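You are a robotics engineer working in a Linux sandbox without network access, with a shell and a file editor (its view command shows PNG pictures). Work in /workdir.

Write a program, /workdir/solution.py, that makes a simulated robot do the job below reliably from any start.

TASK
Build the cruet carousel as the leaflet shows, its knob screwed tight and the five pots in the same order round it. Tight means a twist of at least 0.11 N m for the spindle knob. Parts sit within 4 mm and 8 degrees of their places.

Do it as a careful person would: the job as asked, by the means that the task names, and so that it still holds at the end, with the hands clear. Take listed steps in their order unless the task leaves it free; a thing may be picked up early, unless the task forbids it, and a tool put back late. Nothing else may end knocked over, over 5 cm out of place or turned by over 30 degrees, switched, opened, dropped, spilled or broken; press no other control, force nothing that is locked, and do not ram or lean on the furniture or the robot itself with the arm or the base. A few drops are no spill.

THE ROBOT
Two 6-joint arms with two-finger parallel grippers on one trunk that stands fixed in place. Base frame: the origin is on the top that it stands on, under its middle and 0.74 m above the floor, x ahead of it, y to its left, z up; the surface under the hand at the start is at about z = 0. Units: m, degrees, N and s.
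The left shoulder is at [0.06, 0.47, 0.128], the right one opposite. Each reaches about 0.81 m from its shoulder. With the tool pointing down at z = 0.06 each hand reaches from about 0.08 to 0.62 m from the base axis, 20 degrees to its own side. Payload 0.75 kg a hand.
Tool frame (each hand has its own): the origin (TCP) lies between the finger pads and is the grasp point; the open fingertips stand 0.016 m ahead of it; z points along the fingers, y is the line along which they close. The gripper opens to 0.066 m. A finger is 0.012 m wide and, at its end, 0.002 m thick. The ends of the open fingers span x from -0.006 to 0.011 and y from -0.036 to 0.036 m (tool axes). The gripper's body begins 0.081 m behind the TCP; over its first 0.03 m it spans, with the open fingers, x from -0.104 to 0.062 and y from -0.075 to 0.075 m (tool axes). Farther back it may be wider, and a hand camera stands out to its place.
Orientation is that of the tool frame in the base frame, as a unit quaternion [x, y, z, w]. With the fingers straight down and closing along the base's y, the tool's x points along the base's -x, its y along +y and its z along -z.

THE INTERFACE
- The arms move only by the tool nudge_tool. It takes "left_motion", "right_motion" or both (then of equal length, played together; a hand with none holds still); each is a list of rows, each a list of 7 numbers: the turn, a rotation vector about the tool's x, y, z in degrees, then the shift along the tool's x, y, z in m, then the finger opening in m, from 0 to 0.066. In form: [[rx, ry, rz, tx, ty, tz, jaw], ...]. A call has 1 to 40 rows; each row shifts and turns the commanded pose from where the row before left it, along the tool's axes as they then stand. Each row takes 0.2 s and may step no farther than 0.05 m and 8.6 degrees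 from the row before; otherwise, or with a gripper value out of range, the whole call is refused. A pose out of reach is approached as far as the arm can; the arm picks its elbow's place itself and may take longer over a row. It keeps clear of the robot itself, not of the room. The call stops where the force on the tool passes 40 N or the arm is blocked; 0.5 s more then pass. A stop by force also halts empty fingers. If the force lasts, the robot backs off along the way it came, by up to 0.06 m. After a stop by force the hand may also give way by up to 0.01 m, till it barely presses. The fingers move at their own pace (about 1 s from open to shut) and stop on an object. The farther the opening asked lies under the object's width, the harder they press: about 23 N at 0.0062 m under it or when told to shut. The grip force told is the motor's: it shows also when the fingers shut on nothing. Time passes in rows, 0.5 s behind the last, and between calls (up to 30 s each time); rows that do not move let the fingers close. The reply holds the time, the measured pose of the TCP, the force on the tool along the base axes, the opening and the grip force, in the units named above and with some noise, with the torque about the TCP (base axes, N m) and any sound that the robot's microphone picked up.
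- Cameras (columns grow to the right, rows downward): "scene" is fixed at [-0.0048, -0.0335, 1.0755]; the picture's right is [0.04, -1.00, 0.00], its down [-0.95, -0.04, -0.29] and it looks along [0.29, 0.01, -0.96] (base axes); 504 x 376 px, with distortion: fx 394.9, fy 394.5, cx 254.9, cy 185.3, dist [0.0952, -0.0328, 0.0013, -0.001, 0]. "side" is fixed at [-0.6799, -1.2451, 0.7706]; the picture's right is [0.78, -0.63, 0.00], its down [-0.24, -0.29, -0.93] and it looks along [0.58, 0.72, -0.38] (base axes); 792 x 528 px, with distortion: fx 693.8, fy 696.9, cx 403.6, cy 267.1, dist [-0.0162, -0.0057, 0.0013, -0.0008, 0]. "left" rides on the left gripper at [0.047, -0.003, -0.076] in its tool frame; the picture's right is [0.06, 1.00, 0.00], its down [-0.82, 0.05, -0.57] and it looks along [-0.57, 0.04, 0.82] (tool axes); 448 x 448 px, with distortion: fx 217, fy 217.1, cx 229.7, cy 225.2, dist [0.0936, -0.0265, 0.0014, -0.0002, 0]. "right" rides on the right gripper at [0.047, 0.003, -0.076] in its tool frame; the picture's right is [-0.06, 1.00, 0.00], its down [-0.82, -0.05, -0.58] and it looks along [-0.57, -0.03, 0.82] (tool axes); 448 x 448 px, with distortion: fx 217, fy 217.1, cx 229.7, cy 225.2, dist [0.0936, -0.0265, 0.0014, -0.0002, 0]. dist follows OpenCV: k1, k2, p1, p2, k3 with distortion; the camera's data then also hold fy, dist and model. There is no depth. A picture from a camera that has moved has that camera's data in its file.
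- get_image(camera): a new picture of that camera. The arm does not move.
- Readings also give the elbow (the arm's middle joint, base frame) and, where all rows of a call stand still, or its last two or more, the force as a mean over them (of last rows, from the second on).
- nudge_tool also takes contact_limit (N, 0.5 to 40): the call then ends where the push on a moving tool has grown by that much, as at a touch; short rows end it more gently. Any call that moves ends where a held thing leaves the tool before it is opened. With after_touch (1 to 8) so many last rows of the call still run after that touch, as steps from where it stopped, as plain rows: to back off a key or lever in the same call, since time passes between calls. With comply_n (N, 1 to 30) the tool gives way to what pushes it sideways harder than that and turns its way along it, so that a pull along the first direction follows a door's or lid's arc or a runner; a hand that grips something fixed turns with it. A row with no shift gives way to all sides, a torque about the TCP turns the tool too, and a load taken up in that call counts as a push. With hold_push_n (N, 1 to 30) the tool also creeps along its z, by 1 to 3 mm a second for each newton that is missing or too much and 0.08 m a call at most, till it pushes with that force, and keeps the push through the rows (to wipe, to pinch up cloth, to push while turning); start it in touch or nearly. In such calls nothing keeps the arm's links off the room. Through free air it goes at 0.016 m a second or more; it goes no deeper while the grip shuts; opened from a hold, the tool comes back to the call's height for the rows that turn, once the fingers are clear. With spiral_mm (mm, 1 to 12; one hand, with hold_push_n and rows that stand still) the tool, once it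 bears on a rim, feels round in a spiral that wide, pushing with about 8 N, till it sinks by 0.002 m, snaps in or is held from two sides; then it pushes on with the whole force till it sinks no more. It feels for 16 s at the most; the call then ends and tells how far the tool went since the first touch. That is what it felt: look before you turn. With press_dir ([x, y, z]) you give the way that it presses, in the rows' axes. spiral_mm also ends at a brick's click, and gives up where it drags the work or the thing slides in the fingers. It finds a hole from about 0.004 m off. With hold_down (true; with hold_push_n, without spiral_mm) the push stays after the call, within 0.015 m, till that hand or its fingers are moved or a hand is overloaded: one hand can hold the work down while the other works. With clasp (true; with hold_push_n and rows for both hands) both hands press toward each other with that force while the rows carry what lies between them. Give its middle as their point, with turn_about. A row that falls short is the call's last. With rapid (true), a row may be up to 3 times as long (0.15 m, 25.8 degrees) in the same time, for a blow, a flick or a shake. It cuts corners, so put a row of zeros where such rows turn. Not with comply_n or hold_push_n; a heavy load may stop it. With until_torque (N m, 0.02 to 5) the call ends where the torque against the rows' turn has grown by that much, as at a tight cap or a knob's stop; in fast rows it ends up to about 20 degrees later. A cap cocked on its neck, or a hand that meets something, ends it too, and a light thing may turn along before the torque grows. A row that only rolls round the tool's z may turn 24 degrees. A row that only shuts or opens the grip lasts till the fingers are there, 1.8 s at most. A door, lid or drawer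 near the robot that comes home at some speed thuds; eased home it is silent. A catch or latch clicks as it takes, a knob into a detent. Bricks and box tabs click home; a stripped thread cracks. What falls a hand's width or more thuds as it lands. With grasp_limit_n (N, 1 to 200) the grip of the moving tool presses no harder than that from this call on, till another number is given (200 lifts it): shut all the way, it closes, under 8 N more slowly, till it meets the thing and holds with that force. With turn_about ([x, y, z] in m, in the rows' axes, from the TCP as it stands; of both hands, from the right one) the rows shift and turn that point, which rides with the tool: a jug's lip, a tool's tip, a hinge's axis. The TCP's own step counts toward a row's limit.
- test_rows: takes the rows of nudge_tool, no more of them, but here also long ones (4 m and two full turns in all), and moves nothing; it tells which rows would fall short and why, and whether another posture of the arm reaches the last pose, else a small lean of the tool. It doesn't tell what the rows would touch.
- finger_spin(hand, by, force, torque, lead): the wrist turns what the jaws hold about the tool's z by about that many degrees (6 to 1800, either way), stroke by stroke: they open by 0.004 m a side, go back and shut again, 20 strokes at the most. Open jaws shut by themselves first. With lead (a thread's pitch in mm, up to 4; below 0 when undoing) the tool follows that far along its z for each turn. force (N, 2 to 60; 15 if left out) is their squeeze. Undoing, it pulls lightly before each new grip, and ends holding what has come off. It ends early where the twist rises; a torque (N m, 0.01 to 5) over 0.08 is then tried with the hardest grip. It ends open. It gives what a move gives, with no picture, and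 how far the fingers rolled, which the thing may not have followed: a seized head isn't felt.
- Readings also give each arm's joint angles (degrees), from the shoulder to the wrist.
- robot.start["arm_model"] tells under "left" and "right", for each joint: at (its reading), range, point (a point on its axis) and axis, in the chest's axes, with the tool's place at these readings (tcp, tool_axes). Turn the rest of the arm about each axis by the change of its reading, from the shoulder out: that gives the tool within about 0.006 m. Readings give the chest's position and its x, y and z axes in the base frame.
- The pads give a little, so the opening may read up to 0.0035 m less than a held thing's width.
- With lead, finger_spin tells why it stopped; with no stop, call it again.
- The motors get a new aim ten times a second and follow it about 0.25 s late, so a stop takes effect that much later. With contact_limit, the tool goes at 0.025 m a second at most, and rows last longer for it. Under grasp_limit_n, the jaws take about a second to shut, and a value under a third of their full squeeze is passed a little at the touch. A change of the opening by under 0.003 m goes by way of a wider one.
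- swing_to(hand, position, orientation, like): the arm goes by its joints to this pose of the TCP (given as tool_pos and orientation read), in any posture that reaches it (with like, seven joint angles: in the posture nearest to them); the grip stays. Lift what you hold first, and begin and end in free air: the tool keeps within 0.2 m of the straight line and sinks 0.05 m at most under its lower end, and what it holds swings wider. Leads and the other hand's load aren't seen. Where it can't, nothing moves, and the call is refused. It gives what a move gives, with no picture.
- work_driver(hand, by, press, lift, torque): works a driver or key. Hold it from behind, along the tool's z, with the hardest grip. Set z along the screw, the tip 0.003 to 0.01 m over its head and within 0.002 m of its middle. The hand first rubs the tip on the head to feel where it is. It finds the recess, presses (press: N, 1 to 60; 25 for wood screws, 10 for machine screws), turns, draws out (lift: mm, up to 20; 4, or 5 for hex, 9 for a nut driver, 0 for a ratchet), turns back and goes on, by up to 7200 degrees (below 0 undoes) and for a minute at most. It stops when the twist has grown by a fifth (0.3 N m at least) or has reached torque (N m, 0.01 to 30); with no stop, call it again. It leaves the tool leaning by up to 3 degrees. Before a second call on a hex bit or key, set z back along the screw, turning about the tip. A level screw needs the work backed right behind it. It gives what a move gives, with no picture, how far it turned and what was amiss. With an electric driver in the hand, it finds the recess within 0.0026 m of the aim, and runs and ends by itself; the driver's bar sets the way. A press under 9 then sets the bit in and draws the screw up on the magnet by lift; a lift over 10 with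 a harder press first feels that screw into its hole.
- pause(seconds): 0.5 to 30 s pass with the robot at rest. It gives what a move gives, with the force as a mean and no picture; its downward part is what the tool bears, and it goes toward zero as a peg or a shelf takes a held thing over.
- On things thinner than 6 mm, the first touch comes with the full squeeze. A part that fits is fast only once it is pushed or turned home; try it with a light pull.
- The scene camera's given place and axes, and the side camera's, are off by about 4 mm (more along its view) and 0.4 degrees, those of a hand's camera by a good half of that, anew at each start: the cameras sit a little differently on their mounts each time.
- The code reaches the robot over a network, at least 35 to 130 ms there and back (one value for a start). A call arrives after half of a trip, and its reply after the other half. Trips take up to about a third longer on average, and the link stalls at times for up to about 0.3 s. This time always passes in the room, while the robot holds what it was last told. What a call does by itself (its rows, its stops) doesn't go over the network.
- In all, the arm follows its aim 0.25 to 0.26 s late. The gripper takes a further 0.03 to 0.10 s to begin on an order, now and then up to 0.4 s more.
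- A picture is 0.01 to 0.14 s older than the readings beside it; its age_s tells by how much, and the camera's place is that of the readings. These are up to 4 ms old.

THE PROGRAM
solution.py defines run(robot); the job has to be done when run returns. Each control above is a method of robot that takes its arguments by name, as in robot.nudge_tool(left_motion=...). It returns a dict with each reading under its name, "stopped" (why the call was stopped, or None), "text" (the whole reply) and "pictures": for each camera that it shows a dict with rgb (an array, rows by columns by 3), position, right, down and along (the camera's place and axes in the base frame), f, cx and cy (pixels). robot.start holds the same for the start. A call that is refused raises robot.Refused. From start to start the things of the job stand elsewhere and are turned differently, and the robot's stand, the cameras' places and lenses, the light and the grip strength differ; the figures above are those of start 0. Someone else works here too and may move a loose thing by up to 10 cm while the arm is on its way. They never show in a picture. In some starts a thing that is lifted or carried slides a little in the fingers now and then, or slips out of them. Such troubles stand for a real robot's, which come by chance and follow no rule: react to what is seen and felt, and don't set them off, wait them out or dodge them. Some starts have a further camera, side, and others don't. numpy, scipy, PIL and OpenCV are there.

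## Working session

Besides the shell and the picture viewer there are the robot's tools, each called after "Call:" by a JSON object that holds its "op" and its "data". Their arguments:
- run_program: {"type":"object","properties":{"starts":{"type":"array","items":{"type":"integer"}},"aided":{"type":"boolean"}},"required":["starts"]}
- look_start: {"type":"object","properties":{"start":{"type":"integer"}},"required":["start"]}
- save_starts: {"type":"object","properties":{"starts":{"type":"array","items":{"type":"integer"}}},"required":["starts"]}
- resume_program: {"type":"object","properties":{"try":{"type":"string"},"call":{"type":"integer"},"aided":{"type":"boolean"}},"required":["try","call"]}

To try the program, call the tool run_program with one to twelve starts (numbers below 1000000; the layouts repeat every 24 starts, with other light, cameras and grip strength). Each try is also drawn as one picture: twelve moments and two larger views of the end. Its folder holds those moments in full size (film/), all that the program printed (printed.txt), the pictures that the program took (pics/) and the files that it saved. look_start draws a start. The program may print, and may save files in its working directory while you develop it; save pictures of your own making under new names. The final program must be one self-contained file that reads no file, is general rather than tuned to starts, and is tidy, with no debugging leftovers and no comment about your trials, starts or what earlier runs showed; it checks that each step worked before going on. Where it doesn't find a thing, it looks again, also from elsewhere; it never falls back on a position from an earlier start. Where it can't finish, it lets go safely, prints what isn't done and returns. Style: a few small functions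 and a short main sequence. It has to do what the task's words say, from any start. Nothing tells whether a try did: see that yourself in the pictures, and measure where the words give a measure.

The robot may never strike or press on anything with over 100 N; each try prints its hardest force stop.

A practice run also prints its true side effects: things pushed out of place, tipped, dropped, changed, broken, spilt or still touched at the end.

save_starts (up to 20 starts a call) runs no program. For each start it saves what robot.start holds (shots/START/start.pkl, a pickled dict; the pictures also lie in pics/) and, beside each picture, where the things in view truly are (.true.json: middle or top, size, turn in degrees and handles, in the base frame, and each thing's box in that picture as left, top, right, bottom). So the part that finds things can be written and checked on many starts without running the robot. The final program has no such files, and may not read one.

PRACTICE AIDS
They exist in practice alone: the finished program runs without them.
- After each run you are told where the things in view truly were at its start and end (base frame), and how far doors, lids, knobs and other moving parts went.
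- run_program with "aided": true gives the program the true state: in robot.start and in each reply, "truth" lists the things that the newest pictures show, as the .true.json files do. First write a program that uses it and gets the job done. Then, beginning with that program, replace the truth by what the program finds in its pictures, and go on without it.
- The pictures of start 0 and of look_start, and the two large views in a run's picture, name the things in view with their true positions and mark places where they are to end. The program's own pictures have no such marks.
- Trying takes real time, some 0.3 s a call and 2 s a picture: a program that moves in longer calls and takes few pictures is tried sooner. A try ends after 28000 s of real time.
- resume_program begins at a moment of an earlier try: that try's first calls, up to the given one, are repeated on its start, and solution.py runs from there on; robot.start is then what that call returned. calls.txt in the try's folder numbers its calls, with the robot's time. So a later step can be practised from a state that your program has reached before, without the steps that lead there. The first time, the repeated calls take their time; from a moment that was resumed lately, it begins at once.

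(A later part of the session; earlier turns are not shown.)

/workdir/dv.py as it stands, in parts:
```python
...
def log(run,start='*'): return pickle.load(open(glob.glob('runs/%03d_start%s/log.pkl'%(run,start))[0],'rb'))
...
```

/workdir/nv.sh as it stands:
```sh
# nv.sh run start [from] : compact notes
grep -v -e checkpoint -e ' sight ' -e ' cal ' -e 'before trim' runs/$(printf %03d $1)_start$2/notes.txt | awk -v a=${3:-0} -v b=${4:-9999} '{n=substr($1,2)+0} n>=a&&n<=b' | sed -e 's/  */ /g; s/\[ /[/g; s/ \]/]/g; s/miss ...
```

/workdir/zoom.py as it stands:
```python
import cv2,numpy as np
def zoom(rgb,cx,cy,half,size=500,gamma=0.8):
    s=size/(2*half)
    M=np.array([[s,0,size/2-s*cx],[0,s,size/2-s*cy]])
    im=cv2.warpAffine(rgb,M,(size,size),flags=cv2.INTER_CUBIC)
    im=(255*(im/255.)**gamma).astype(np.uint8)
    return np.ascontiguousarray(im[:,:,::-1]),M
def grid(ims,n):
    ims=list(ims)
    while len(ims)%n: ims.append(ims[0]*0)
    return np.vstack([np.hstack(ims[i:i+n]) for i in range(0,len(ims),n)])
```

```bash
cd /workdir; ls -la runs/021_start26/log.pkl; for s in 26 28 29 30; do echo == $s; sh nv.sh 21 $s | grep -E -e 'TROUBLE|STOPPED|knob|twist|stroke|touch|spiral|put again|end ' | grep -v sweep | head -40 | cut -c1-140; done
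```

```text
-rw-r--r-- 1 agent agent 1602956953 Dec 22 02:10 runs/021_start26/log.pkl
== 26
#82 TROUBLE the roller is not where it was
#97 put again [-0.43 -0.03 -0.1][0.87 -0.16 1.26]
#114 put again [-0.59 -0.07 0.22][0.18 -0.83 -0.36]
#151 TROUBLE the roller is not where it was
#194 touch [-0.26 -0.08 -0.26][-1.09 0.17 43.96]
#195 end [1.59 -0.67 -1.7][0.84 -1.01 -3.62]
#202 choice knob right 0.919 0.03 0.05617 True
#209 held knob 0.6097 [0. 2.2 -0.][0.03 -0.91 0.66]
#211 touch [0.38 -0.37 -0.05][0.36 -0.08 6.47]
#215 STOPPED nudge_tool stopped in row 29 (right hand): the torque grew by the amount asked; the commanded pose is now the measured one
#215 stroke 132.9 -0.02 0.0271 [-6.74 -4. 3.15]
#227 twist 0.04 [0.03 0.05 0.04 0.04 0.06 0.04 0.04 0.03 0.01 0.04 0.05 0.03]
#234 STOPPED nudge_tool stopped in row 5 (right hand): the torque grew by the amount asked; the commanded pose is now the measured one
#234 stroke -104 -0.04 0.0257 [-2.29 -2.57 -1.31]
#274 twist 0.04 [0.04 0.06 0.06 0.07 0.02 0.11 0.04 0.03 0.09 0.02 0.08 0.13 0.07 0.07 0.05 0.08 0.04 0.04 0.03 0.08 0.1 0.03 0.11 0.06 0.07
#281 STOPPED nudge_tool stopped in row 7 (right hand): the torque grew by the amount asked; the commanded pose is now the measured one
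#281 stroke -83.81 -0.08 0.0255 [-3.71 -2.09 -1.72]
#289 twist 0.04 [0.03 0.04 0.04 0.03 0.05 0.02 0.03 0.02]
#296 STOPPED nudge_tool stopped in row 8 (right hand): the torque grew by the amount asked; the commanded pose is now the measured one
#296 stroke -80.31 -0.04 0.0259 [-3.32 -2.58 -2.04]
#305 twist 0.04 [0.07 0.05 0.06 0.05 0.05 0. 0.04 0.04 0.04]
#312 STOPPED nudge_tool stopped in row 7 (right hand): the torque grew by the amount asked; the commanded pose is now the measured one
#312 stroke -88.01 -0.04 0.0265 [-2.92 -1.98 0.61]
#342 twist 0.04 [0.03 0.02 0.03 0.03 0.06 0.02 0.03 0.04 0.04 0.05 0.03 0.07 0.04 0.04 0.04 0.03 0.1 0.02 0.06 0.02 0.07 0.06 0.02 0.06 0.07
#349 STOPPED nudge_tool stopped in row 8 (right hand): the torque grew by the amount asked; the commanded pose is now the measured one
#349 stroke -84.81 -0.03 0.0261 [-3.42 -1.74 -1.51]
#354 twist 0.04 [0.03 0.01 0. 0.04 -0.01]
#361 STOPPED nudge_tool stopped in row 5 (right hand): the torque grew by the amount asked; the commanded pose is now the measured one
#361 stroke -103.3 -0.05 0.0263 [-1.41 -1.04 -0.89]
#366 twist 0.04 [0.02 0.02 -0.01 0.04 0.02]
#373 STOPPED nudge_tool stopped in row 7 (right hand): the torque grew by the amount asked; the commanded pose is now the measured one
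#373 stroke -83.11 -0.03 0.0263 [-2.63 -2.28 -0.79]
#388 twist 0.04 [0.02 0.02 0.07 0.03 0.06 0.05 0.01 0.03 0.05 0.05 0.07 0.03 0.01 0.06 0.02]
#395 STOPPED nudge_tool stopped in row 9 (right hand): the torque grew by the amount asked; the commanded pose is now the measured one
#395 stroke -67.61 -0.04 0.0261 [-4.6 -1.68 -0.64]
#400 twist 0.04 [0.03 0.06 0.02 0.01 0.03]
#407 STOPPED nudge_tool stopped in row 7 (right hand): the torque grew by the amount asked; the commanded pose is now the measured one
#407 stroke -84.41 -0.07 0.0263 [-2.62 -1.88 -0.5]
#414 twist 0.04 [0.02 0.05 0.08 0.02 0.03 0.05 0.01]
#421 stroke 144 0.04 0.0268 [-6. 4.03 -0.81]
== 28
#58 TROUBLE the roller is not where it was
#74 put again [-0.13 0.05 0.2][-0.45 0.06 0.28]
#170 touch [0.18 0.09 0.1][-1.11 -0.44 44.45]
#171 end [3.17 -1.13 0.83][2.05 0.82 -0.55]
#179 choice knob left 0.9335 0.03 0.07234 True
#186 held knob 0.5466 [0.71 0.98 -0.][-0.6 -0.19 -0.17]
#189 touch [-0.01 0.13 -0.33][-1.47 0.58 5.09]
#193 stroke 144.1 0.04 0.0248 [-3.04 1.69 -4.78]
#197 stroke 144.1 0.12 0.0246 [-3.03 1.85 -6.21]
#201 stroke 144.2 0.08 0.0246 [-3.45 2.37 -7.83]
#205 stroke 144.5 0.03 0.0245 [-2.66 2. -8.3]
#209 stroke 144.3 0.03 0.0246 [-2.65 2. -8.42]
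#213 STOPPED nudge_tool stopped in row 4 (left hand): the torque grew by the amount asked; the commanded pose is now the measured one
#213 stroke -117.2 -0.15 0.0248 [-1.86 2.62 -9.11]
#239 twist 0.04 [0.03 0.1 0.09 0.17 0.19 0.13 0.13 0.05 0.06 0.06 0.07 0.1 0.08 0.07 0.06 0.07 0.06 0.03 0.04 0.07 0.04 0.06 0.07 -0.02 0.02
#246 stroke 144 0.05 0.0279 [1.43 0.55 2.08]
#250 stroke 144.6 0.04 0.0281 [1.57 0.39 4.39]
#254 STOPPED nudge_tool stopped in row 8 (left hand): the torque grew by the amount asked; the commanded pose is now the measured one
#254 stroke -85.56 -0.17 0.0284 [-2.75 0.02 6.52]
#259 twist 0.04 [0.12 0.21 0.19 0.21 0.26]
#264 seated knob 0.6364 [1.89 -1.95 7.71][1.39 1.43 -0.11] 2.713
#372 seated knob 0.745 [1.54 -0.93 0.28][-0.2 0.97 -0.12] 1.797
== 29
#92 STOPPED nudge_tool stopped in row 4 (left hand): the force on the tool passed its limit at 44 N (the readings are from after the stop); 
#92 TROUBLE the left arm was stopped: stopped in row 4 (left hand): the force on the tool passed its limit at 44 N (the readings are from af
#215 TROUBLE the roller does not sit in its place
#230 put again [0.05 -0. -0.02][0.5 0.26 -1.08]
#258 TROUBLE the roller does not sit in its place
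#272 put again [-0.16 0.17 -0.24][-1.01 -1.33 -0.12]
#295 touch [0.08 0.68 -0.12][-0.72 -0.45 44.64]
#296 STOPPED nudge_tool stopped in row 2 (right hand): it sank and bears again, or is held from two sides; the commanded pose is now the mea
#296 end [2.59 -1.8 -1.42][2.06 4.98 -4.47]
#303 choice knob right 1.055 0.03 0.04471 True
#310 held knob 0.5553 [-0.09 1.88 0.][0.64 0.15 -0.3]
#312 touch [0.01 -0.1 -0.21][-0.48 -0.54 6.02]
#316 stroke 144.3 0.07 0.0268 [0.26 -2.17 -0.02]
#320 stroke 144.7 0.05 0.0267 [-1.26 -3.06 -1.99]
#324 stroke 144.9 0.01 0.0268 [-1.43 -2.05 -1.92]
#328 stroke 144.4 0.04 0.0263 [-1.73 -1.85 -4.81]
#332 stroke 144.5 0.02 0.0265 [-1.97 -2.19 -4.98]
#336 stroke 144.6 0.02 0.0266 [-2.04 -2.16 -5.3]
#340 stroke 144.2 0.03 0.0268 [-2.13 -1.74 -4.71]
#344 STOPPED nudge_tool stopped in row 15 (right hand): the torque grew by the amount asked; the commanded pose is now the measured one
#344 stroke -13.74 -0.15 0.0277 [-2.68 -3.1 -4.16]
#350 twist 0.035 [8.31 5.44 7.73][215. 155. 155.]
#355 seated knob 0.7104 [-1.11 0.74 0.23][-0.7 -1.96 -0.12] 1.338
#378 TROUBLE the soy is not where it was
#441 put again [-0.86 -0.16 0.35][0.56 -1.29 3.42]
#494 seated knob 0.6444 [-0.02 -0.71 -0.08][0.39 -0.14 -0.1] 0.7112
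== 30
#197 touch [-0.05 -0.17 0.14][-0.92 0.05 43.98]
#198 end [0.15 -0.33 -0.56][1.23 1.74 -0.68]
#205 choice knob right 0.9968 0.03 0.03989 True
#212 held knob 0.5786 [-0.08 1.45 0.][-1.04 0.45 -0.66]
#214 touch [0.13 -0.09 -0.03][-0.09 0.01 5.38]
#218 stroke 144.2 -0.01 0.025 [0.15 -0.38 -3.91]
#222 stroke 144.4 0.01 0.0246 [-0.04 -0.35 -5.95]
#226 stroke 144.5 0.05 0.0244 [0.16 -0.83 -8.07]
#230 STOPPED nudge_tool stopped in row 19 (right hand): the torque grew by the amount asked; the commanded pose is now the measured one
#230 stroke 29.98 -0.1 0.0245 [0.06 -1.05 -8.72]
#238 twist 0.025 [0.03 0.12 -0.06 0.08 0.1 0.2 0.23 0.23]
#243 seated knob 0.7882 [-0.66 -0.23 -2.03][0.34 0.14 0.32] 0.6967
#295 TROUBLE the pepper does not sit in its place
#367 seated knob 0.6411 [2.93 -0.67 0.13][0.76 -1.23 0.24] 3.003
```

```bash
cd /workdir && ls -la --time-style=full-iso runs/021_start*/film.png runs/021_start*/calls.txt | awk '{print $7,$9}'; ls -la --time-style=full-iso runs/021_start*/ckpt_* | awk '{print $7,$9}' | sort | awk -F'[ /]' '$3!=p{print; p=$3}' | head; du -sh runs/021_start26 runs/021_start26/pics; df -h /workdir | tail -1; ls runs/021_start26/pics | head -5; cat > t41.py <<'E'
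from dv import *
for run,st in((12,0),(13,0),(14,0),(15,0),(16,0),(20,24),(21,28),(21,29),(21,30)):
    try: L=log(run,st)
    except Exception as e: continue
    out=[]
    for e in L:
        t=e['r'].get('truth') or []; t=t['things'] if isinstance(t,dict) else t
        for x in t:
            if 'knob' in x['name'] and x['centre'][2]>0.09:
                s='%.3f/%d/%d'%(x['centre'][2],x['yaw'],x['tilt'])
                if not out or out[-1][1]!=s: out.append((e['n'],s)); last=x
    print(run,st,out[:12])
print(last)
E
python t41.py
```

```text
00:00:00.000000000 runs/021_start26/calls.txt
00:00:00.000000000 runs/021_start26/film.png
00:00:00.000000000 runs/021_start28/calls.txt
00:00:00.000000000 runs/021_start28/film.png
00:00:00.000000000 runs/021_start29/calls.txt
00:00:00.000000000 runs/021_start29/film.png
00:00:00.000000000 runs/021_start30/calls.txt
00:00:00.000000000 runs/021_start30/film.png
00:02:24.720937051 runs/021_start26/ckpt_3360_knob.pkl
21:01:30.221017364 runs/021_start28/ckpt_51_roller.pkl
21:01:43.899063620 runs/021_start30/ckpt_52_roller.pkl
21:01:46.566799717 runs/021_start28/ckpt_53_roller.pkl
21:01:48.104171570 runs/021_start29/ckpt_52_roller.pkl
21:02:30.355120025 runs/021_start28/ckpt_58_roller.pkl
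21:02:36.339574470 runs/021_start26/ckpt_61_roller.pkl
21:03:00.744531762 runs/021_start30/ckpt_68_roller.pkl
21:03:08.861075353 runs/021_start29/ckpt_68_roller.pkl
21:03:44.865026251 runs/021_start26/ckpt_78_roller.pkl
2.1G	runs/021_start26
/dev/vda        252G  4.9G   77G   6% /
000_left.json
000_left.png
000_right.json
000_right.png
000_scene.json
12 0 [(169, '0.135/9/1'), (171, '0.119/9/1'), (172, '0.116/9/1'), (173, '0.111/8/0'), (174, '0.111/-153/0'), (176, '0.111/-157/0'), (178, '0.111/98/0'), (180, '0.110/-119/0')]
13 0 [(169, '0.134/9/1'), (171, '0.119/8/1'), (172, '0.111/7/0'), (176, '0.111/-147/0'), (180, '0.111/-145/0'), (182, '0.110/-83/0'), (183, '0.110/-84/0'), (186, '0.110/-81/0'), (188, '0.109/-20/0'), (192, '0.109/-19/0'), (194, '0.108/41/0'), (198, '0.108/45/0')]
14 0 [(169, '0.134/8/1'), (170, '0.133/8/1'), (171, '0.118/8/1'), (172, '0.115/8/0'), (173, '0.113/-147/0'), (174, '0.111/-148/0'), (176, '0.111/-147/0'), (177, '0.111/-86/0'), (178, '0.111/-87/0'), (180, '0.111/-86/0'), (181, '0.110/-26/0'), (184, '0.110/-25/0')]
15 0 [(169, '0.137/9/1'), (171, '0.120/8/1'), (172, '0.115/7/0'), (173, '0.112/7/0'), (174, '0.111/7/0'), (178, '0.111/10/0'), (179, '0.111/82/0'), (180, '0.111/80/0'), (181, '0.111/78/0'), (182, '0.111/77/0'), (183, '0.111/76/0'), (184, '0.111/74/0')]
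16 0 [(169, '0.136/9/1'), (171, '0.120/8/0'), (172, '0.111/8/0'), (176, '0.111/11/0'), (177, '0.111/81/0'), (181, '0.111/84/0'), (182, '0.110/155/0'), (186, '0.110/162/0'), (187, '0.109/-125/0'), (191, '0.109/-122/0'), (192, '0.108/-52/0'), (196, '0.108/-46/0')]
20 24 [(209, '0.138/-12/0'), (211, '0.119/-11/1'), (212, '0.111/-12/0'), (215, '0.111/-11/0'), (216, '0.111/60/0'), (219, '0.111/62/0'), (220, '0.110/132/0'), (223, '0.110/133/0'), (224, '0.109/-157/0'), (227, '0.109/-156/0'), (228, '0.108/37/0'), (229, '0.108/36/0')]
21 28 [(185, '0.137/93/0'), (187, '0.120/92/1'), (189, '0.111/92/0'), (193, '0.111/164/0'), (196, '0.111/167/0'), (197, '0.110/-121/0'), (200, '0.110/-120/0'), (201, '0.109/-49/0'), (204, '0.109/-47/0'), (205, '0.108/24/0'), (208, '0.108/25/0'), (209, '0.107/96/0')]
21 29 [(309, '0.146/-107/0'), (311, '0.124/-106/2'), (312, '0.113/-107/2'), (313, '0.111/-107/0'), (315, '0.111/-105/0'), (316, '0.111/-34/0'), (319, '0.111/-33/0'), (320, '0.110/38/0'), (323, '0.110/40/0'), (324, '0.109/110/0'), (327, '0.109/112/0'), (328, '0.108/-177/0')]
21 30 [(211, '0.137/21/1'), (213, '0.120/21/2'), (214, '0.111/21/0'), (217, '0.111/24/0'), (218, '0.111/95/0'), (221, '0.111/97/0'), (222, '0.110/168/0'), (225, '0.110/173/0'), (226, '0.109/-117/0'), (229, '0.109/-112/0'), (230, '0.108/73/0'), (231, '0.108/72/0')]
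{'name': 'spindle knob', 'centre': [0.216, -0.053, 0.108], 'size': [0.03, 0.03, 0.028], 'yaw': 55.0, 'tilt': 0, 'foot_top_z': [0.094, 0.122]}
```

```bash
cd /workdir; rm -f runs/021_start26/log.pkl; rm -rf runs/021_start26/pics; df -h . | tail -1; wc -l src/*.py m5.py; cat build.sh m5.py; cat src/a_geom.py src/b_parts.py src/c_arm.py
```

```text
/dev/vda        252G  2.8G   79G   4% /
   135 src/a_geom.py
   161 src/b_parts.py
   176 src/c_arm.py
   361 src/d_plan.py
   354 src/e_see.py
   273 src/f_find.py
   227 src/g_look.py
   267 src/h_job.py
    54 src/x_log.py
    53 src/y_aided.py
    14 m5.py
  2075 total
cat src/[a-w]_*.py src/x_log.py "$@" > solution.py && python -c "import ast;ast.parse(open('solution.py').read())"
RESUME = None
def run(robot):
    try:
        if RESUME: world = restored(robot, RESUME)
        else:
            robot = Spy(robot); world = robot.world = World(robot)
            survey(world)
            for arm in world.arms[::-1]: learn_errors(world, arm)
            sweep(world, PAINTS, 0.32)
        try: assemble(world)
        except Failed as e: print('FAILED', e); traceback.print_exc()
        stand_clear(world)
    except Exception: traceback.print_exc()
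    save_log()
"""Builds the cruet carousel: six rollers, the platter, the knob, five pots and the lid.

Poses are 4 x 4 matrices in the base frame, lengths are in m unless a table says mm.
Every part is round; its own z is its axis.
"""
from copy import copy
from dataclasses import dataclass, replace
from functools import cached_property
from itertools import product

import cv2
import numpy as np
from scipy.ndimage import gaussian_filter1d, map_coordinates
from scipy.optimize import least_squares
from scipy.spatial.transform import Rotation

MM, DEG = 1e-3, np.pi / 180
X, Y, Z = range(3)
UP = np.array([0.0, 0.0, 1.0])
inv, norm = np.linalg.inv, np.linalg.norm


class Failed(Exception):
    """A step did not work; the text tells why."""


# ---------------------------------------------------------------- geometry

def shift(x=0.0, y=0.0, z=0.0):
    x, y, z = np.broadcast_arrays(x, y, z)
    pose = np.tile(np.eye(4), x.shape + (1, 1))
    pose[..., :3, 3] = np.stack([x, y, z], -1)
    return pose


def rot(axis, angle):
    pose = np.tile(np.eye(4), np.shape(angle) + (1, 1))
    i, j = (axis + 1) % 3, (axis + 2) % 3
    pose[..., i, i] = pose[..., j, j] = np.cos(angle)
    pose[..., j, i], pose[..., i, j] = np.sin(angle), -np.sin(angle)
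    return pose


def moved(pose, change):
    """The pose turned about its own origin by change[:3] and shifted by change[3:]."""
    change = np.asarray(change, float)
    out = np.array(np.broadcast_to(pose, np.broadcast_shapes(pose.shape, change.shape[:-1] + (4, 4))))
    out[..., :3, :3] = Rotation.from_rotvec(change[..., :3]).as_matrix() @ pose[..., :3, :3]
    out[..., :3, 3] += change[..., 3:]
    return out


def difference(a, b):
    """The change that moves pose b to pose a."""
    turn = Rotation.from_matrix(a[..., :3, :3] @ b[..., :3, :3].swapaxes(-1, -2)).as_rotvec()
    return np.concatenate([turn, a[..., :3, 3] - b[..., :3, 3]], -1)


def turn_between(a, b):
    """The least rotation vector that takes direction a to direction b."""
    axis = np.cross(a, b)
    sine = norm(axis, axis=-1, keepdims=True)
    return axis / np.maximum(sine, 1e-9) * np.arctan2(sine, np.sum(a * b, -1, keepdims=True))


def apply(pose, points):
    return points @ pose[..., :3, :3].swapaxes(-1, -2) + pose[..., None, :3, 3]


def around(count):
    return np.arange(count) * 2 * np.pi / count


def heading(pose, axis=X):
    return np.arctan2(pose[1, axis], pose[0, axis])


def level(pose, height):
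    return shift(*pose[:2, 3], height) @ rot(Z, heading(pose))


def apart(a, b):
    """Level distance between two poses."""
    return norm(a[..., :2, 3] - b[..., :2, 3], axis=-1)


# ---------------------------------------------------------------- the arms' kinematics

SHOULDER = {'left': (0.06, 0.47, 0.128), 'right': (0.06, -0.47, 0.128)}
READING_SIGN = {'left': np.array([-1, 1, 1, -1, 1, -1]), 'right': np.ones(6)}
RISE, CRANK, FOREARM, HAND = 0.3, 0.06, 0.3, 0.2
UPPER_ARM, STRAIGHT = np.hypot(RISE, CRANK), np.arctan2(CRANK, RISE)
JOINT_MIN = np.array([-165, -95, 30, -150, 15, -165]) * DEG
JOINT_MAX = np.array([165, 65, 168, 150, 120, 165]) * DEG
DOWN = rot(Y, np.pi)


def links(shoulder, q):
    """The frames of the upper arm, the forearm and the tool."""
    q = np.moveaxis(q, -1, 0)
    upper = shift(*shoulder) @ rot(Z, q[0]) @ rot(Y, q[1])
    fore = upper @ shift(CRANK, 0, RISE) @ rot(Y, q[2])
    tool = fore @ shift(z=FOREARM) @ rot(Z, q[3]) @ rot(Y, q[4]) @ rot(Z, q[5]) @ shift(z=HAND)
    return upper, fore, tool


def tool_at(shoulder, q):
    return links(shoulder, q)[2]


def joints_for(shoulder, tool, stretch=False):
    """Joint angles for tool poses, NaN where out of reach; with stretch, as far as the arm goes."""
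    wrist = tool[..., :3, 3] - HAND * tool[..., :3, Z] - shoulder
    cosine = (np.sum(wrist ** 2, -1) - UPPER_ARM ** 2 - FOREARM ** 2) / (2 * UPPER_ARM * FOREARM)
    bend = np.arccos(np.clip(cosine, -1, np.cos(JOINT_MIN[2] - STRAIGHT + 1e-3) if stretch else 1))
    waist = np.arctan2(wrist[..., Y], wrist[..., X])
    pitch = (np.arctan2(norm(wrist[..., :2], axis=-1), wrist[..., Z])
             - np.arctan2(FOREARM * np.sin(bend), UPPER_ARM + FOREARM * np.cos(bend)))
    m = rot(Y, -pitch - bend) @ rot(Z, -waist) @ tool
    q = np.stack([waist, pitch - STRAIGHT, bend + STRAIGHT, np.arctan2(m[..., 1, 2], m[..., 0, 2]),
                  np.arccos(np.clip(m[..., 2, 2], -1, 1)), np.arctan2(m[..., 2, 1], -m[..., 2, 0])], -1)
    return np.where(in_range(q)[..., None], q, np.nan)


def in_range(q):
    return np.all((q >= JOINT_MIN) & (q <= JOINT_MAX), -1)


def levers(q):
    """How far the arm reaches out beyond each joint: a measure of the weight that the joint bears."""
    q = np.moveaxis(q, -1, 0)
    hand = HAND * (np.sin(q[1] + q[2]) * np.cos(q[4]) + np.cos(q[1] + q[2]) * np.sin(q[4]) * np.cos(q[3]))
    fore = FOREARM * np.sin(q[1] + q[2]) + 0.4 * hand
    sideways = HAND * np.sin(q[1] + q[2]) * np.sin(q[4]) * np.sin(q[3])
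    return np.stack([0 * hand, UPPER_ARM * np.sin(q[1] + STRAIGHT) + 0.6 * fore, fore, -sideways, hand, 0 * hand], -1)


# ---------------------------------------------------------------- the things (sizes in mm)

def drum(radius, low, high, x=0, y=0):
    """A solid: its pose and its half length, half width, corner radius and half height."""
    return shift(x * MM, y * MM, (low + high) / 2 * MM), np.array([0, 0, radius, (high - low) / 2]) * MM


def block(length, width, low, high, x=0, y=0):
    return (shift(x * MM, y * MM, (low + high) / 2 * MM),
            np.array([length / 2, width / 2, 0, (high - low) / 2]) * MM)


def corners(solid):
    """Points that span the solid."""
    pose, (length, width, radius, half) = solid
    x, y = np.cos(around(16) + 0.1), np.sin(around(16) + 0.1)
    rim = np.c_[radius * x + length * np.sign(x), radius * y + width * np.sign(y), 0 * x]
    return apply(pose, np.vstack([rim - half * UP, rim + half * UP]))


def placed(pose, solids):
    return [(pose @ own, size) for own, size in solids]


FORK_RADIUS, AXLE_HEIGHT, RING_RADIUS, PLATTER_HEIGHT, SHOULDER_HEIGHT, LID_HEIGHT = 74.35, 31.7, 75.0, 43.7, 92.0, 39.0
CRADLES = [(x, y + side) for x in (-45, -115) for y in (-80, 0, 80) for side in (-10, 10)]
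TRAY = [block(330, 280, -20, 5), block(330, 6, 0, 12, 0, 137), block(330, 6, 0, 12, 0, -137),
        block(6, 280, 0, 12, 162, 0), block(6, 280, 0, 12, -162, 0)]
CRUET = [drum(23, 0, 60), drum(18, 60, 68), drum(14, 68, 86), drum(25, 77, 86)]
SHAKER = [drum(23, 0, 53), drum(20, 53, 64)]
SOLIDS = {
    'base': [drum(100, -20, 17.6), drum(6, 0, 102)] + [
        solid for angle in around(6) for solid in placed(rot(Z, angle), [block(25.5, 14.6, 0, 39.2, FORK_RADIUS)])],
    'roller': [drum(12, -5.5, 5.5), drum(2.5, -15, 15)],
    'platter': [drum(110, 0, 12), drum(16, 0, 46)],
    'knob': [drum(11, 0, 14), drum(15, 14, 28)],
    'vinegar': CRUET, 'soy': CRUET, 'pepper': SHAKER, 'salt': SHAKER,
    'chilli': [drum(23, 0, 46)],
    'lid': [drum(23.5, 0, 12), drum(7.5, 12, 28)],
    'roller tray': TRAY + [block(14.6, 5.4, 0, 26, x, y) for x, y in CRADLES],
    'platter tray': TRAY,
    'leaflet': placed(rot(Y, 28 * DEG), [block(200, 420, -30, 310, 100)]),
}
POLE = drum(50, 0, 40, -5), drum(36, 0, 130, -5), *placed(shift(-0.01, 0, 0.12) @ rot(Y, -19 * DEG), [drum(24, 0, 700)])
MOUNTS = [solid for x, y, _ in SHOULDER.values()
          for solid in placed(shift(x, y), [drum(104, -20, 22), drum(68, 0, 165), block(140, 130, 0, 80, -130)])]
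POTS = ('vinegar', 'soy', 'salt', 'pepper', 'chilli')      # clockwise from above, as in the leaflet
WEIGHT = {'platter': 1.5, **dict.fromkeys(POTS, 0.6)}       # roughly, against one another
WHEEL_TURNS = (90, 80, 100, 70, 110, 60, 120, 50, 130)
LEANS = (0, 10, -10, 20, -20, 30, -30, 40, -40, 50, -50)

# Where a part is gripped: height on its axis, width there, how far ahead of the TCP that point lies,
# the opening before the grip, and the angles between the fingers and the part's axis.
GRIPS = {
    'roller': (0, 24, 8, 38, WHEEL_TURNS),
    'platter': (32, 32, 2, 60, (0, 10, 20, 30)),
    'knob': (21, 30, 3, 50, (0,)),
    'vinegar': (43, 46, 2, 66, LEANS), 'soy': (43, 46, 2, 66, LEANS),
    'salt': (40, 46, 2, 66, LEANS), 'pepper': (40, 46, 2, 66, LEANS),
    'chilli': (34, 46, 5, 66, LEANS),
    'lid': (23, 15, 9, 40, LEANS[:7]),
}


@dataclass(eq=False)
class Thing:
    kind: str
    pose: np.ndarray
    seat: 'Seat' = None
    sightings: int = 1
    troubles: int = 0

    @property
    def fitted(self):
        return self.seat is not None

    @property
    def middle(self):
        return self.solids[0][0][:3, 3]

    @property
    def solids(self):
        return placed(self.pose, SOLIDS[self.kind])


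@dataclass(eq=False)
class Grip:
    """The tool's pose in the part's frame, the part's width there and the opening to come with."""
    pose: np.ndarray
    width: float
    opening: float
    cost: float
    drops: tuple = (0,)     # how many mm above its seat the part may be let go


def grips_of(kind):
    height, width, depth, opening, angles = GRIPS[kind]
    pads = shift(0 if kind == 'knob' else -3 * MM, 0, -depth * MM)      # the knob lies on the wrist's axis
    grips = [Grip(shift(z=height * MM) @ rot(Y, -angle * DEG) @ DOWN @ pads, width * MM, opening * MM,
                  abs(angle - angles[0]) / 20) for angle in angles]
    if kind == 'roller':    # in a tight place: by the wheel's faces, the fingertips just above the axle
        grips.append(Grip(rot(X, np.pi / 2) @ shift(-5.5 * MM, 0, -19 * MM), 11 * MM, 22 * MM, 2.0, (0, 6)))
    return grips


def surface_points(solids):
    """Points on the rims and the underside of round solids."""
    points = []
    for pose, (_, _, radius, half) in solids:
        for r, z in product(np.arange(radius, 0, -0.015), np.linspace(-half, half, 2 + int(half / 0.015))):
            angles = around(max(8, int(r * 2 * np.pi / 0.012)))
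            points.append(apply(pose, np.stack([r * np.cos(angles), r * np.sin(angles), z + 0 * angles], 1)))
    return np.vstack(points)


# The robot as balls (x, y, z, radius): a finger from its inner face, the hand in the tool's frame, the links.
FINGER = np.array([(x, r, z, r) for z, r, xs in [
    (14.5, 1.5, (3, 6, 9)), (11, 2, (2, 5.5, 9)), (6.5, 3, (0, 4, 8.5)), (0, 4.5, (-2, 3, 8)), (-9, 6, (-5, 1, 7.5)),
    (-20, 8, (-9, -1, 7)), (-32, 10, (-13, -1, 11)), (-44, 11, (-17, -1, 15)), (-57, 11, (-21, -1, 18))]
    for x in xs]) * MM
BODY = np.array([(x, y, -84, 17) for x in (-14, 14) for y in range(-60, 61, 15)]
                + [(38, 0, -82, 13), (52, 0, -82, 13)]
                + [(x, y, -112, 25) for x in (-45, -68, -92) for y in (-13, 13)]
                + [(-10, 0, z, 42) for z in (-130, -165, -200)]) * MM
UPPER_BALLS = np.array([(0, 0, z, 40) for z in (170, 210, 250, 295)] + [(60, 0, 300, 45)]) * MM
FORE_BALLS = np.array([(0, 0, z, 42) for z in range(50, 300, 45)]) * MM


def robot_balls(shoulder, q, opening, load=np.zeros((0, 3))):
    """Centres and radii of the balls that cover the arm; load holds points in the tool's frame."""
    finger = FINGER + (0, opening / 2, 0, 0)
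    hand = np.vstack([finger, finger * (1, -1, 1, 1), BODY, np.c_[load, np.zeros(len(load))]])
    groups = UPPER_BALLS, FORE_BALLS, hand
    centres = [apply(frame, balls[:, :3]) for frame, balls in zip(links(shoulder, q), groups)]
    return np.concatenate(centres, -2), np.vstack(groups)[:, 3]


def distance(solid, points):
    """How far the points lie outside the solid (below 0: inside)."""
    pose, (length, width, radius, height) = solid
    x, y, z = np.moveaxis(np.abs((points - pose[:3, 3]) @ pose[:3, :3]) - (length, width, height), -1, 0)
    flat = np.hypot(np.maximum(x, 0), np.maximum(y, 0)) + np.minimum(np.maximum(x, y), 0) - radius
    return np.hypot(np.maximum(flat, 0), np.maximum(z, 0)) + np.minimum(np.maximum(flat, z), 0)


def clearance(centres, radii, solids, enough=0.025):
    """The least gap between the solids and each set of balls, up to the given gap."""
    order = np.resize(np.arange(len(radii)), (-(-len(radii) // 9), 9))       # boxes of nine balls are tested first
    centres, radii = centres[:, order], radii[order]
    low, high = (centres - radii[..., None]).min(2) - enough, (centres + radii[..., None]).max(2) + enough
    lowest, highest, gap = low.min((0, 1)), high.max((0, 1)), np.full(low.shape[:2], enough)
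    for pose, size in solids:
        extent = np.abs(pose[:3, :3]) @ (size[0] + size[2], size[1] + size[2], size[3])
        least, most = pose[:3, 3] - extent, pose[:3, 3] + extent
        if np.all(lowest < most) and np.all(highest > least):
            i, j = np.nonzero(np.all((low < most) & (high > least), 2))
            if len(i):
                gap[i, j] = np.minimum(gap[i, j], (distance((pose, size), centres[i, j]) - radii[j]).min(1))
    return gap.min(1)


# ---------------------------------------------------------------- moving an arm

# A soft joint comes to rest beside its aim by a + b * lever + way * (c + d * |lever|) + e * lever degrees, where way
# is the sign of its last motion and e stands for the load. These are first guesses; each move refines them.
LAG = np.array([[0, 0, -0.17, 0, 0], [0.45, 2.5, -0.42, -1.7, 0], [0.15, 0, -0.55, 0, 0],
                [0, 0, -0.18, 0, 0], [0.15, 0, -0.25, 0, 0], [0, 0, -0.25, 0, 0]]) * DEG
LAG_DOUBT = np.array([[0.05, 0, 0.08, 0, 0], [0.3, 1.2, 0.2, 0.8, 1.5], [0.3, 1.0, 0.2, 0.5, 1.5],
                      [0.1, 0.5, 0.1, 0, 1.5], [0.15, 1.0, 0.1, 0, 1.5], [0.1, 0, 0.1, 0, 0]]) * DEG
LAG_SCATTER = np.array([0.07, 0.2, 0.3, 0.15, 0.25, 0.2]) * DEG
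# What the readings may be off by: six joint angles, the sag of shoulder and elbow, the camera's mount, the shoulder's place.
ERROR_DOUBT = np.r_[np.array([2.5] * 6 + [1.0] * 2 + [0.3] * 3) * DEG, np.array([2, 2, 2, 12, 9, 1.5]) * MM]
WIDE = 0.066
PARKED = np.array([0, -22, 75, 0, 105, 0]) * DEG


def lag_terms(q, way):
    lever = levers(q)
    return np.stack([np.ones_like(lever), lever, way, way * np.abs(lever), lever], -1)


def true_joints(q, errors):
    return q + errors[:6] + levers(q) * np.r_[0, errors[6:8], 0, 0, 0]


class Arm:
    """One arm, with what is known of its readings' errors and of its joints' friction."""

    def __init__(self, robot, side):
        self.robot, self.side = robot, side
        self.errors, self.sightings = np.zeros(len(ERROR_DOUBT)), []
        self.lag, self.lag_doubt = LAG.copy(), LAG_DOUBT[:, None] ** 2 * np.eye(5)
        self.way, self.jaw = np.zeros(6), WIDE
        self.carry(None)
        self.take(robot.start)
        self.lose_aim()
        self.mount = inv(tool_at(SHOULDER[side], self.read)) @ camera_pose(robot.start['pictures'][side])

    def take(self, reply):
        """Notes the readings; the rounded joint angles are refined by the tool's position."""
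        q = np.array(reply[self.side + '_joint angles'])[[0, 1, 3, 4, 5, 6]] * READING_SIGN[self.side] * DEG
        places = tool_at(SHOULDER[self.side], q + np.vstack([np.zeros(6), 1e-5 * np.eye(6)]))[:, :3, 3]
        slope = (places[1:] - places[0]).T / 1e-5
        miss = reply[self.side + '_tool_pos'] - places[0]
        self.read = q + slope.T @ np.linalg.solve(slope @ slope.T + 0.01 * np.eye(3), miss)
        self.width, self.reply = reply[self.side + '_grip_width'], reply

    @property
    def shoulder(self):
        return SHOULDER[self.side] + self.errors[14:]

    @property
    def q(self):
        return true_joints(self.read, self.errors)

    @property
    def tool(self):
        return tool_at(self.shoulder, self.q)

    @property
    def load(self):
        """Points on the held part, in the tool's frame."""
        return apply(self.in_hand, surface_points(SOLIDS[self.held.kind])) if self.held else np.zeros((0, 3))

    def lose_aim(self):
        """After a stop the commanded pose is only roughly known."""
        self.aim, self.aim_known = self.read.copy(), False
        self.way, self.turned_at = np.zeros(6), self.read.copy()

    def expected_lag(self, q):
        return np.sum(self.lag * lag_terms(q, self.way), 1)

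    def restore_aim(self):
        """In free air: commands the present pose anew, so that rows start from a known pose."""
        if not self.aim_known:
            self.lose_aim()
            self.aim = self.read - self.expected_lag(self.read)
            pose = tool_at(SHOULDER[self.side], self.aim)
            self.take(self.robot.swing_to(hand=self.side, position=pose[:3, 3].tolist(),
                                          orientation=Rotation.from_matrix(pose[:3, :3]).as_quat().tolist()))
            self.aim_known = True

    def nudge(self, rows, **options):
        self.take(self.robot.nudge_tool(**{self.side + '_motion': np.asarray(rows).tolist()}, **options))
        return self.reply

    def aims_along(self, path):
        """The joint aims that carry the soft joints along the path. A joint that hardly moves keeps its present lag."""
        aims, farthest = [], self.read
        surplus = self.read - self.aim - self.expected_lag(self.read)
        for q in 2 * path - self.errors[:6] - true_joints(path - self.errors[:6], self.errors):
            turns = ((q - farthest) * self.way <= 0) & (np.abs(q - farthest) > LAG_SCATTER / 2)
            self.way = np.where(turns, np.sign(q - farthest), self.way)
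            self.turned_at = np.where(turns, farthest, self.turned_at)
            farthest = np.where((q - farthest) * self.way > 0, q, farthest)
            surplus = np.where(turns, 0, surplus)
            aims.append(q - self.expected_lag(q) - surplus * np.exp(-np.abs(q - self.read) / (0.6 * DEG)))
        return aims

    def rows_through(self, aims):
        poses = [tool_at(self.shoulder, self.aim)]
        for a, b in zip([self.aim] + aims, aims):
            change = difference(tool_at(self.shoulder, b), poses[-1])
            count = int(max(norm(change[:3]) / (8.2 * DEG), norm(change[3:]) / 0.047)) + 1
            poses += list(tool_at(self.shoulder, np.linspace(a, b, count + 1)[1:]))
        steps = inv(poses[:-1]) @ poses[1:]
        return np.c_[Rotation.from_matrix(steps[:, :3, :3]).as_rotvec(degrees=True), steps[:, :3, 3],
                     np.full(len(steps), self.jaw)]

    def follow(self, path, touching=False):
        """Moves through the joint angles of the path, one row for each."""
        aims = self.aims_along(np.reshape(path, (-1, 6)))
        rows = self.rows_through(aims)
        for first in range(0, len(rows), 40):
            reply = self.nudge(rows[first:first + 40])
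            if reply['stopped'] or 'out of reach' in reply['text']:
                self.lose_aim()
                raise Failed(f"the {self.side} arm was stopped: {reply['stopped'] or 'out of reach'}")
        self.aim = aims[-1]
        if self.aim_known and not touching:
            self.learn_lag()

    def learn_lag(self):
        """One Kalman step for the lag of each joint that has run some way."""
        terms, misses = lag_terms(self.read, self.way), self.read - self.aim - self.expected_lag(self.read)
        for j in np.flatnonzero((self.read - self.turned_at) * self.way > 0.7 * DEG):
            doubt = self.lag_doubt[j] + np.diag(LAG_DOUBT[j] ** 2) / 200
            gain = doubt @ terms[j] / (terms[j] @ doubt @ terms[j] + LAG_SCATTER[j] ** 2)
            self.lag[j] += gain * misses[j]
            self.lag_doubt[j] = doubt - np.outer(gain, terms[j] @ doubt)

    def carry(self, thing, in_hand=None):
        """Notes a new load, or none; its share of the lag is learnt afresh."""
        self.held, self.in_hand = thing, in_hand
        self.lag[:, 4] = self.lag_doubt[:, 4] = self.lag_doubt[:, :, 4] = 0
        if thing:
            self.lag_doubt[:, 4, 4] = (LAG_DOUBT[:, 4] * WEIGHT.get(thing.kind, 0)) ** 2

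    def set_jaw(self, opening):
        self.jaw = opening
        self.nudge([[0] * 6 + [opening]])

    def roll(self, angle, step, **options):
        """Turns the wrist alone, in rows of at most the given step."""
        count = int(abs(angle) / step) + 1
        reply = self.nudge([[0, 0, angle / count / DEG, 0, 0, 0, self.jaw]] * count, **options)
        self.aim[5] += angle
        if reply['stopped']:
            self.lose_aim()
        return reply

    def press(self, force, **options):
        """Lets the tool creep straight down till it pushes with the force."""
        self.nudge([[0] * 6 + [self.jaw]] * 2, hold_push_n=force, press_dir=(-self.tool[Z, :3]).tolist(), **options)
        self.lose_aim()

    def line(self, goal, step=0.012):
        """Joint angles along the straight way from here to the goal pose, ending gently."""
        change = difference(goal, self.tool)
        count = int(max(norm(change[3:]), 0.1 * norm(change[:3])) / step) + 2
        share = 1 - np.linspace(1, 0, count + 1)[1:, None] ** 1.5
        path = joints_for(self.shoulder, moved(self.tool, share * change), stretch=True)
        if np.isnan(path).any():
            raise Failed(f'the {self.side} arm does not reach')
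        return path

    def trim(self, goal, within):
        """Takes out what is left of the level offset from the goal, by the waist and the wrist alone."""
        light = np.eye(6)[[0, 3, 4]]
        for _ in range(3):
            miss = (goal - self.tool)[:2, 3]
            if norm(miss) < within:
                break
            slope = (tool_at(self.shoulder, self.q + 1e-5 * light) - self.tool)[:, :2, 3].T / 1e-5
            self.follow(self.q + 0.8 * np.linalg.pinv(slope) @ miss @ light, touching=True)
```

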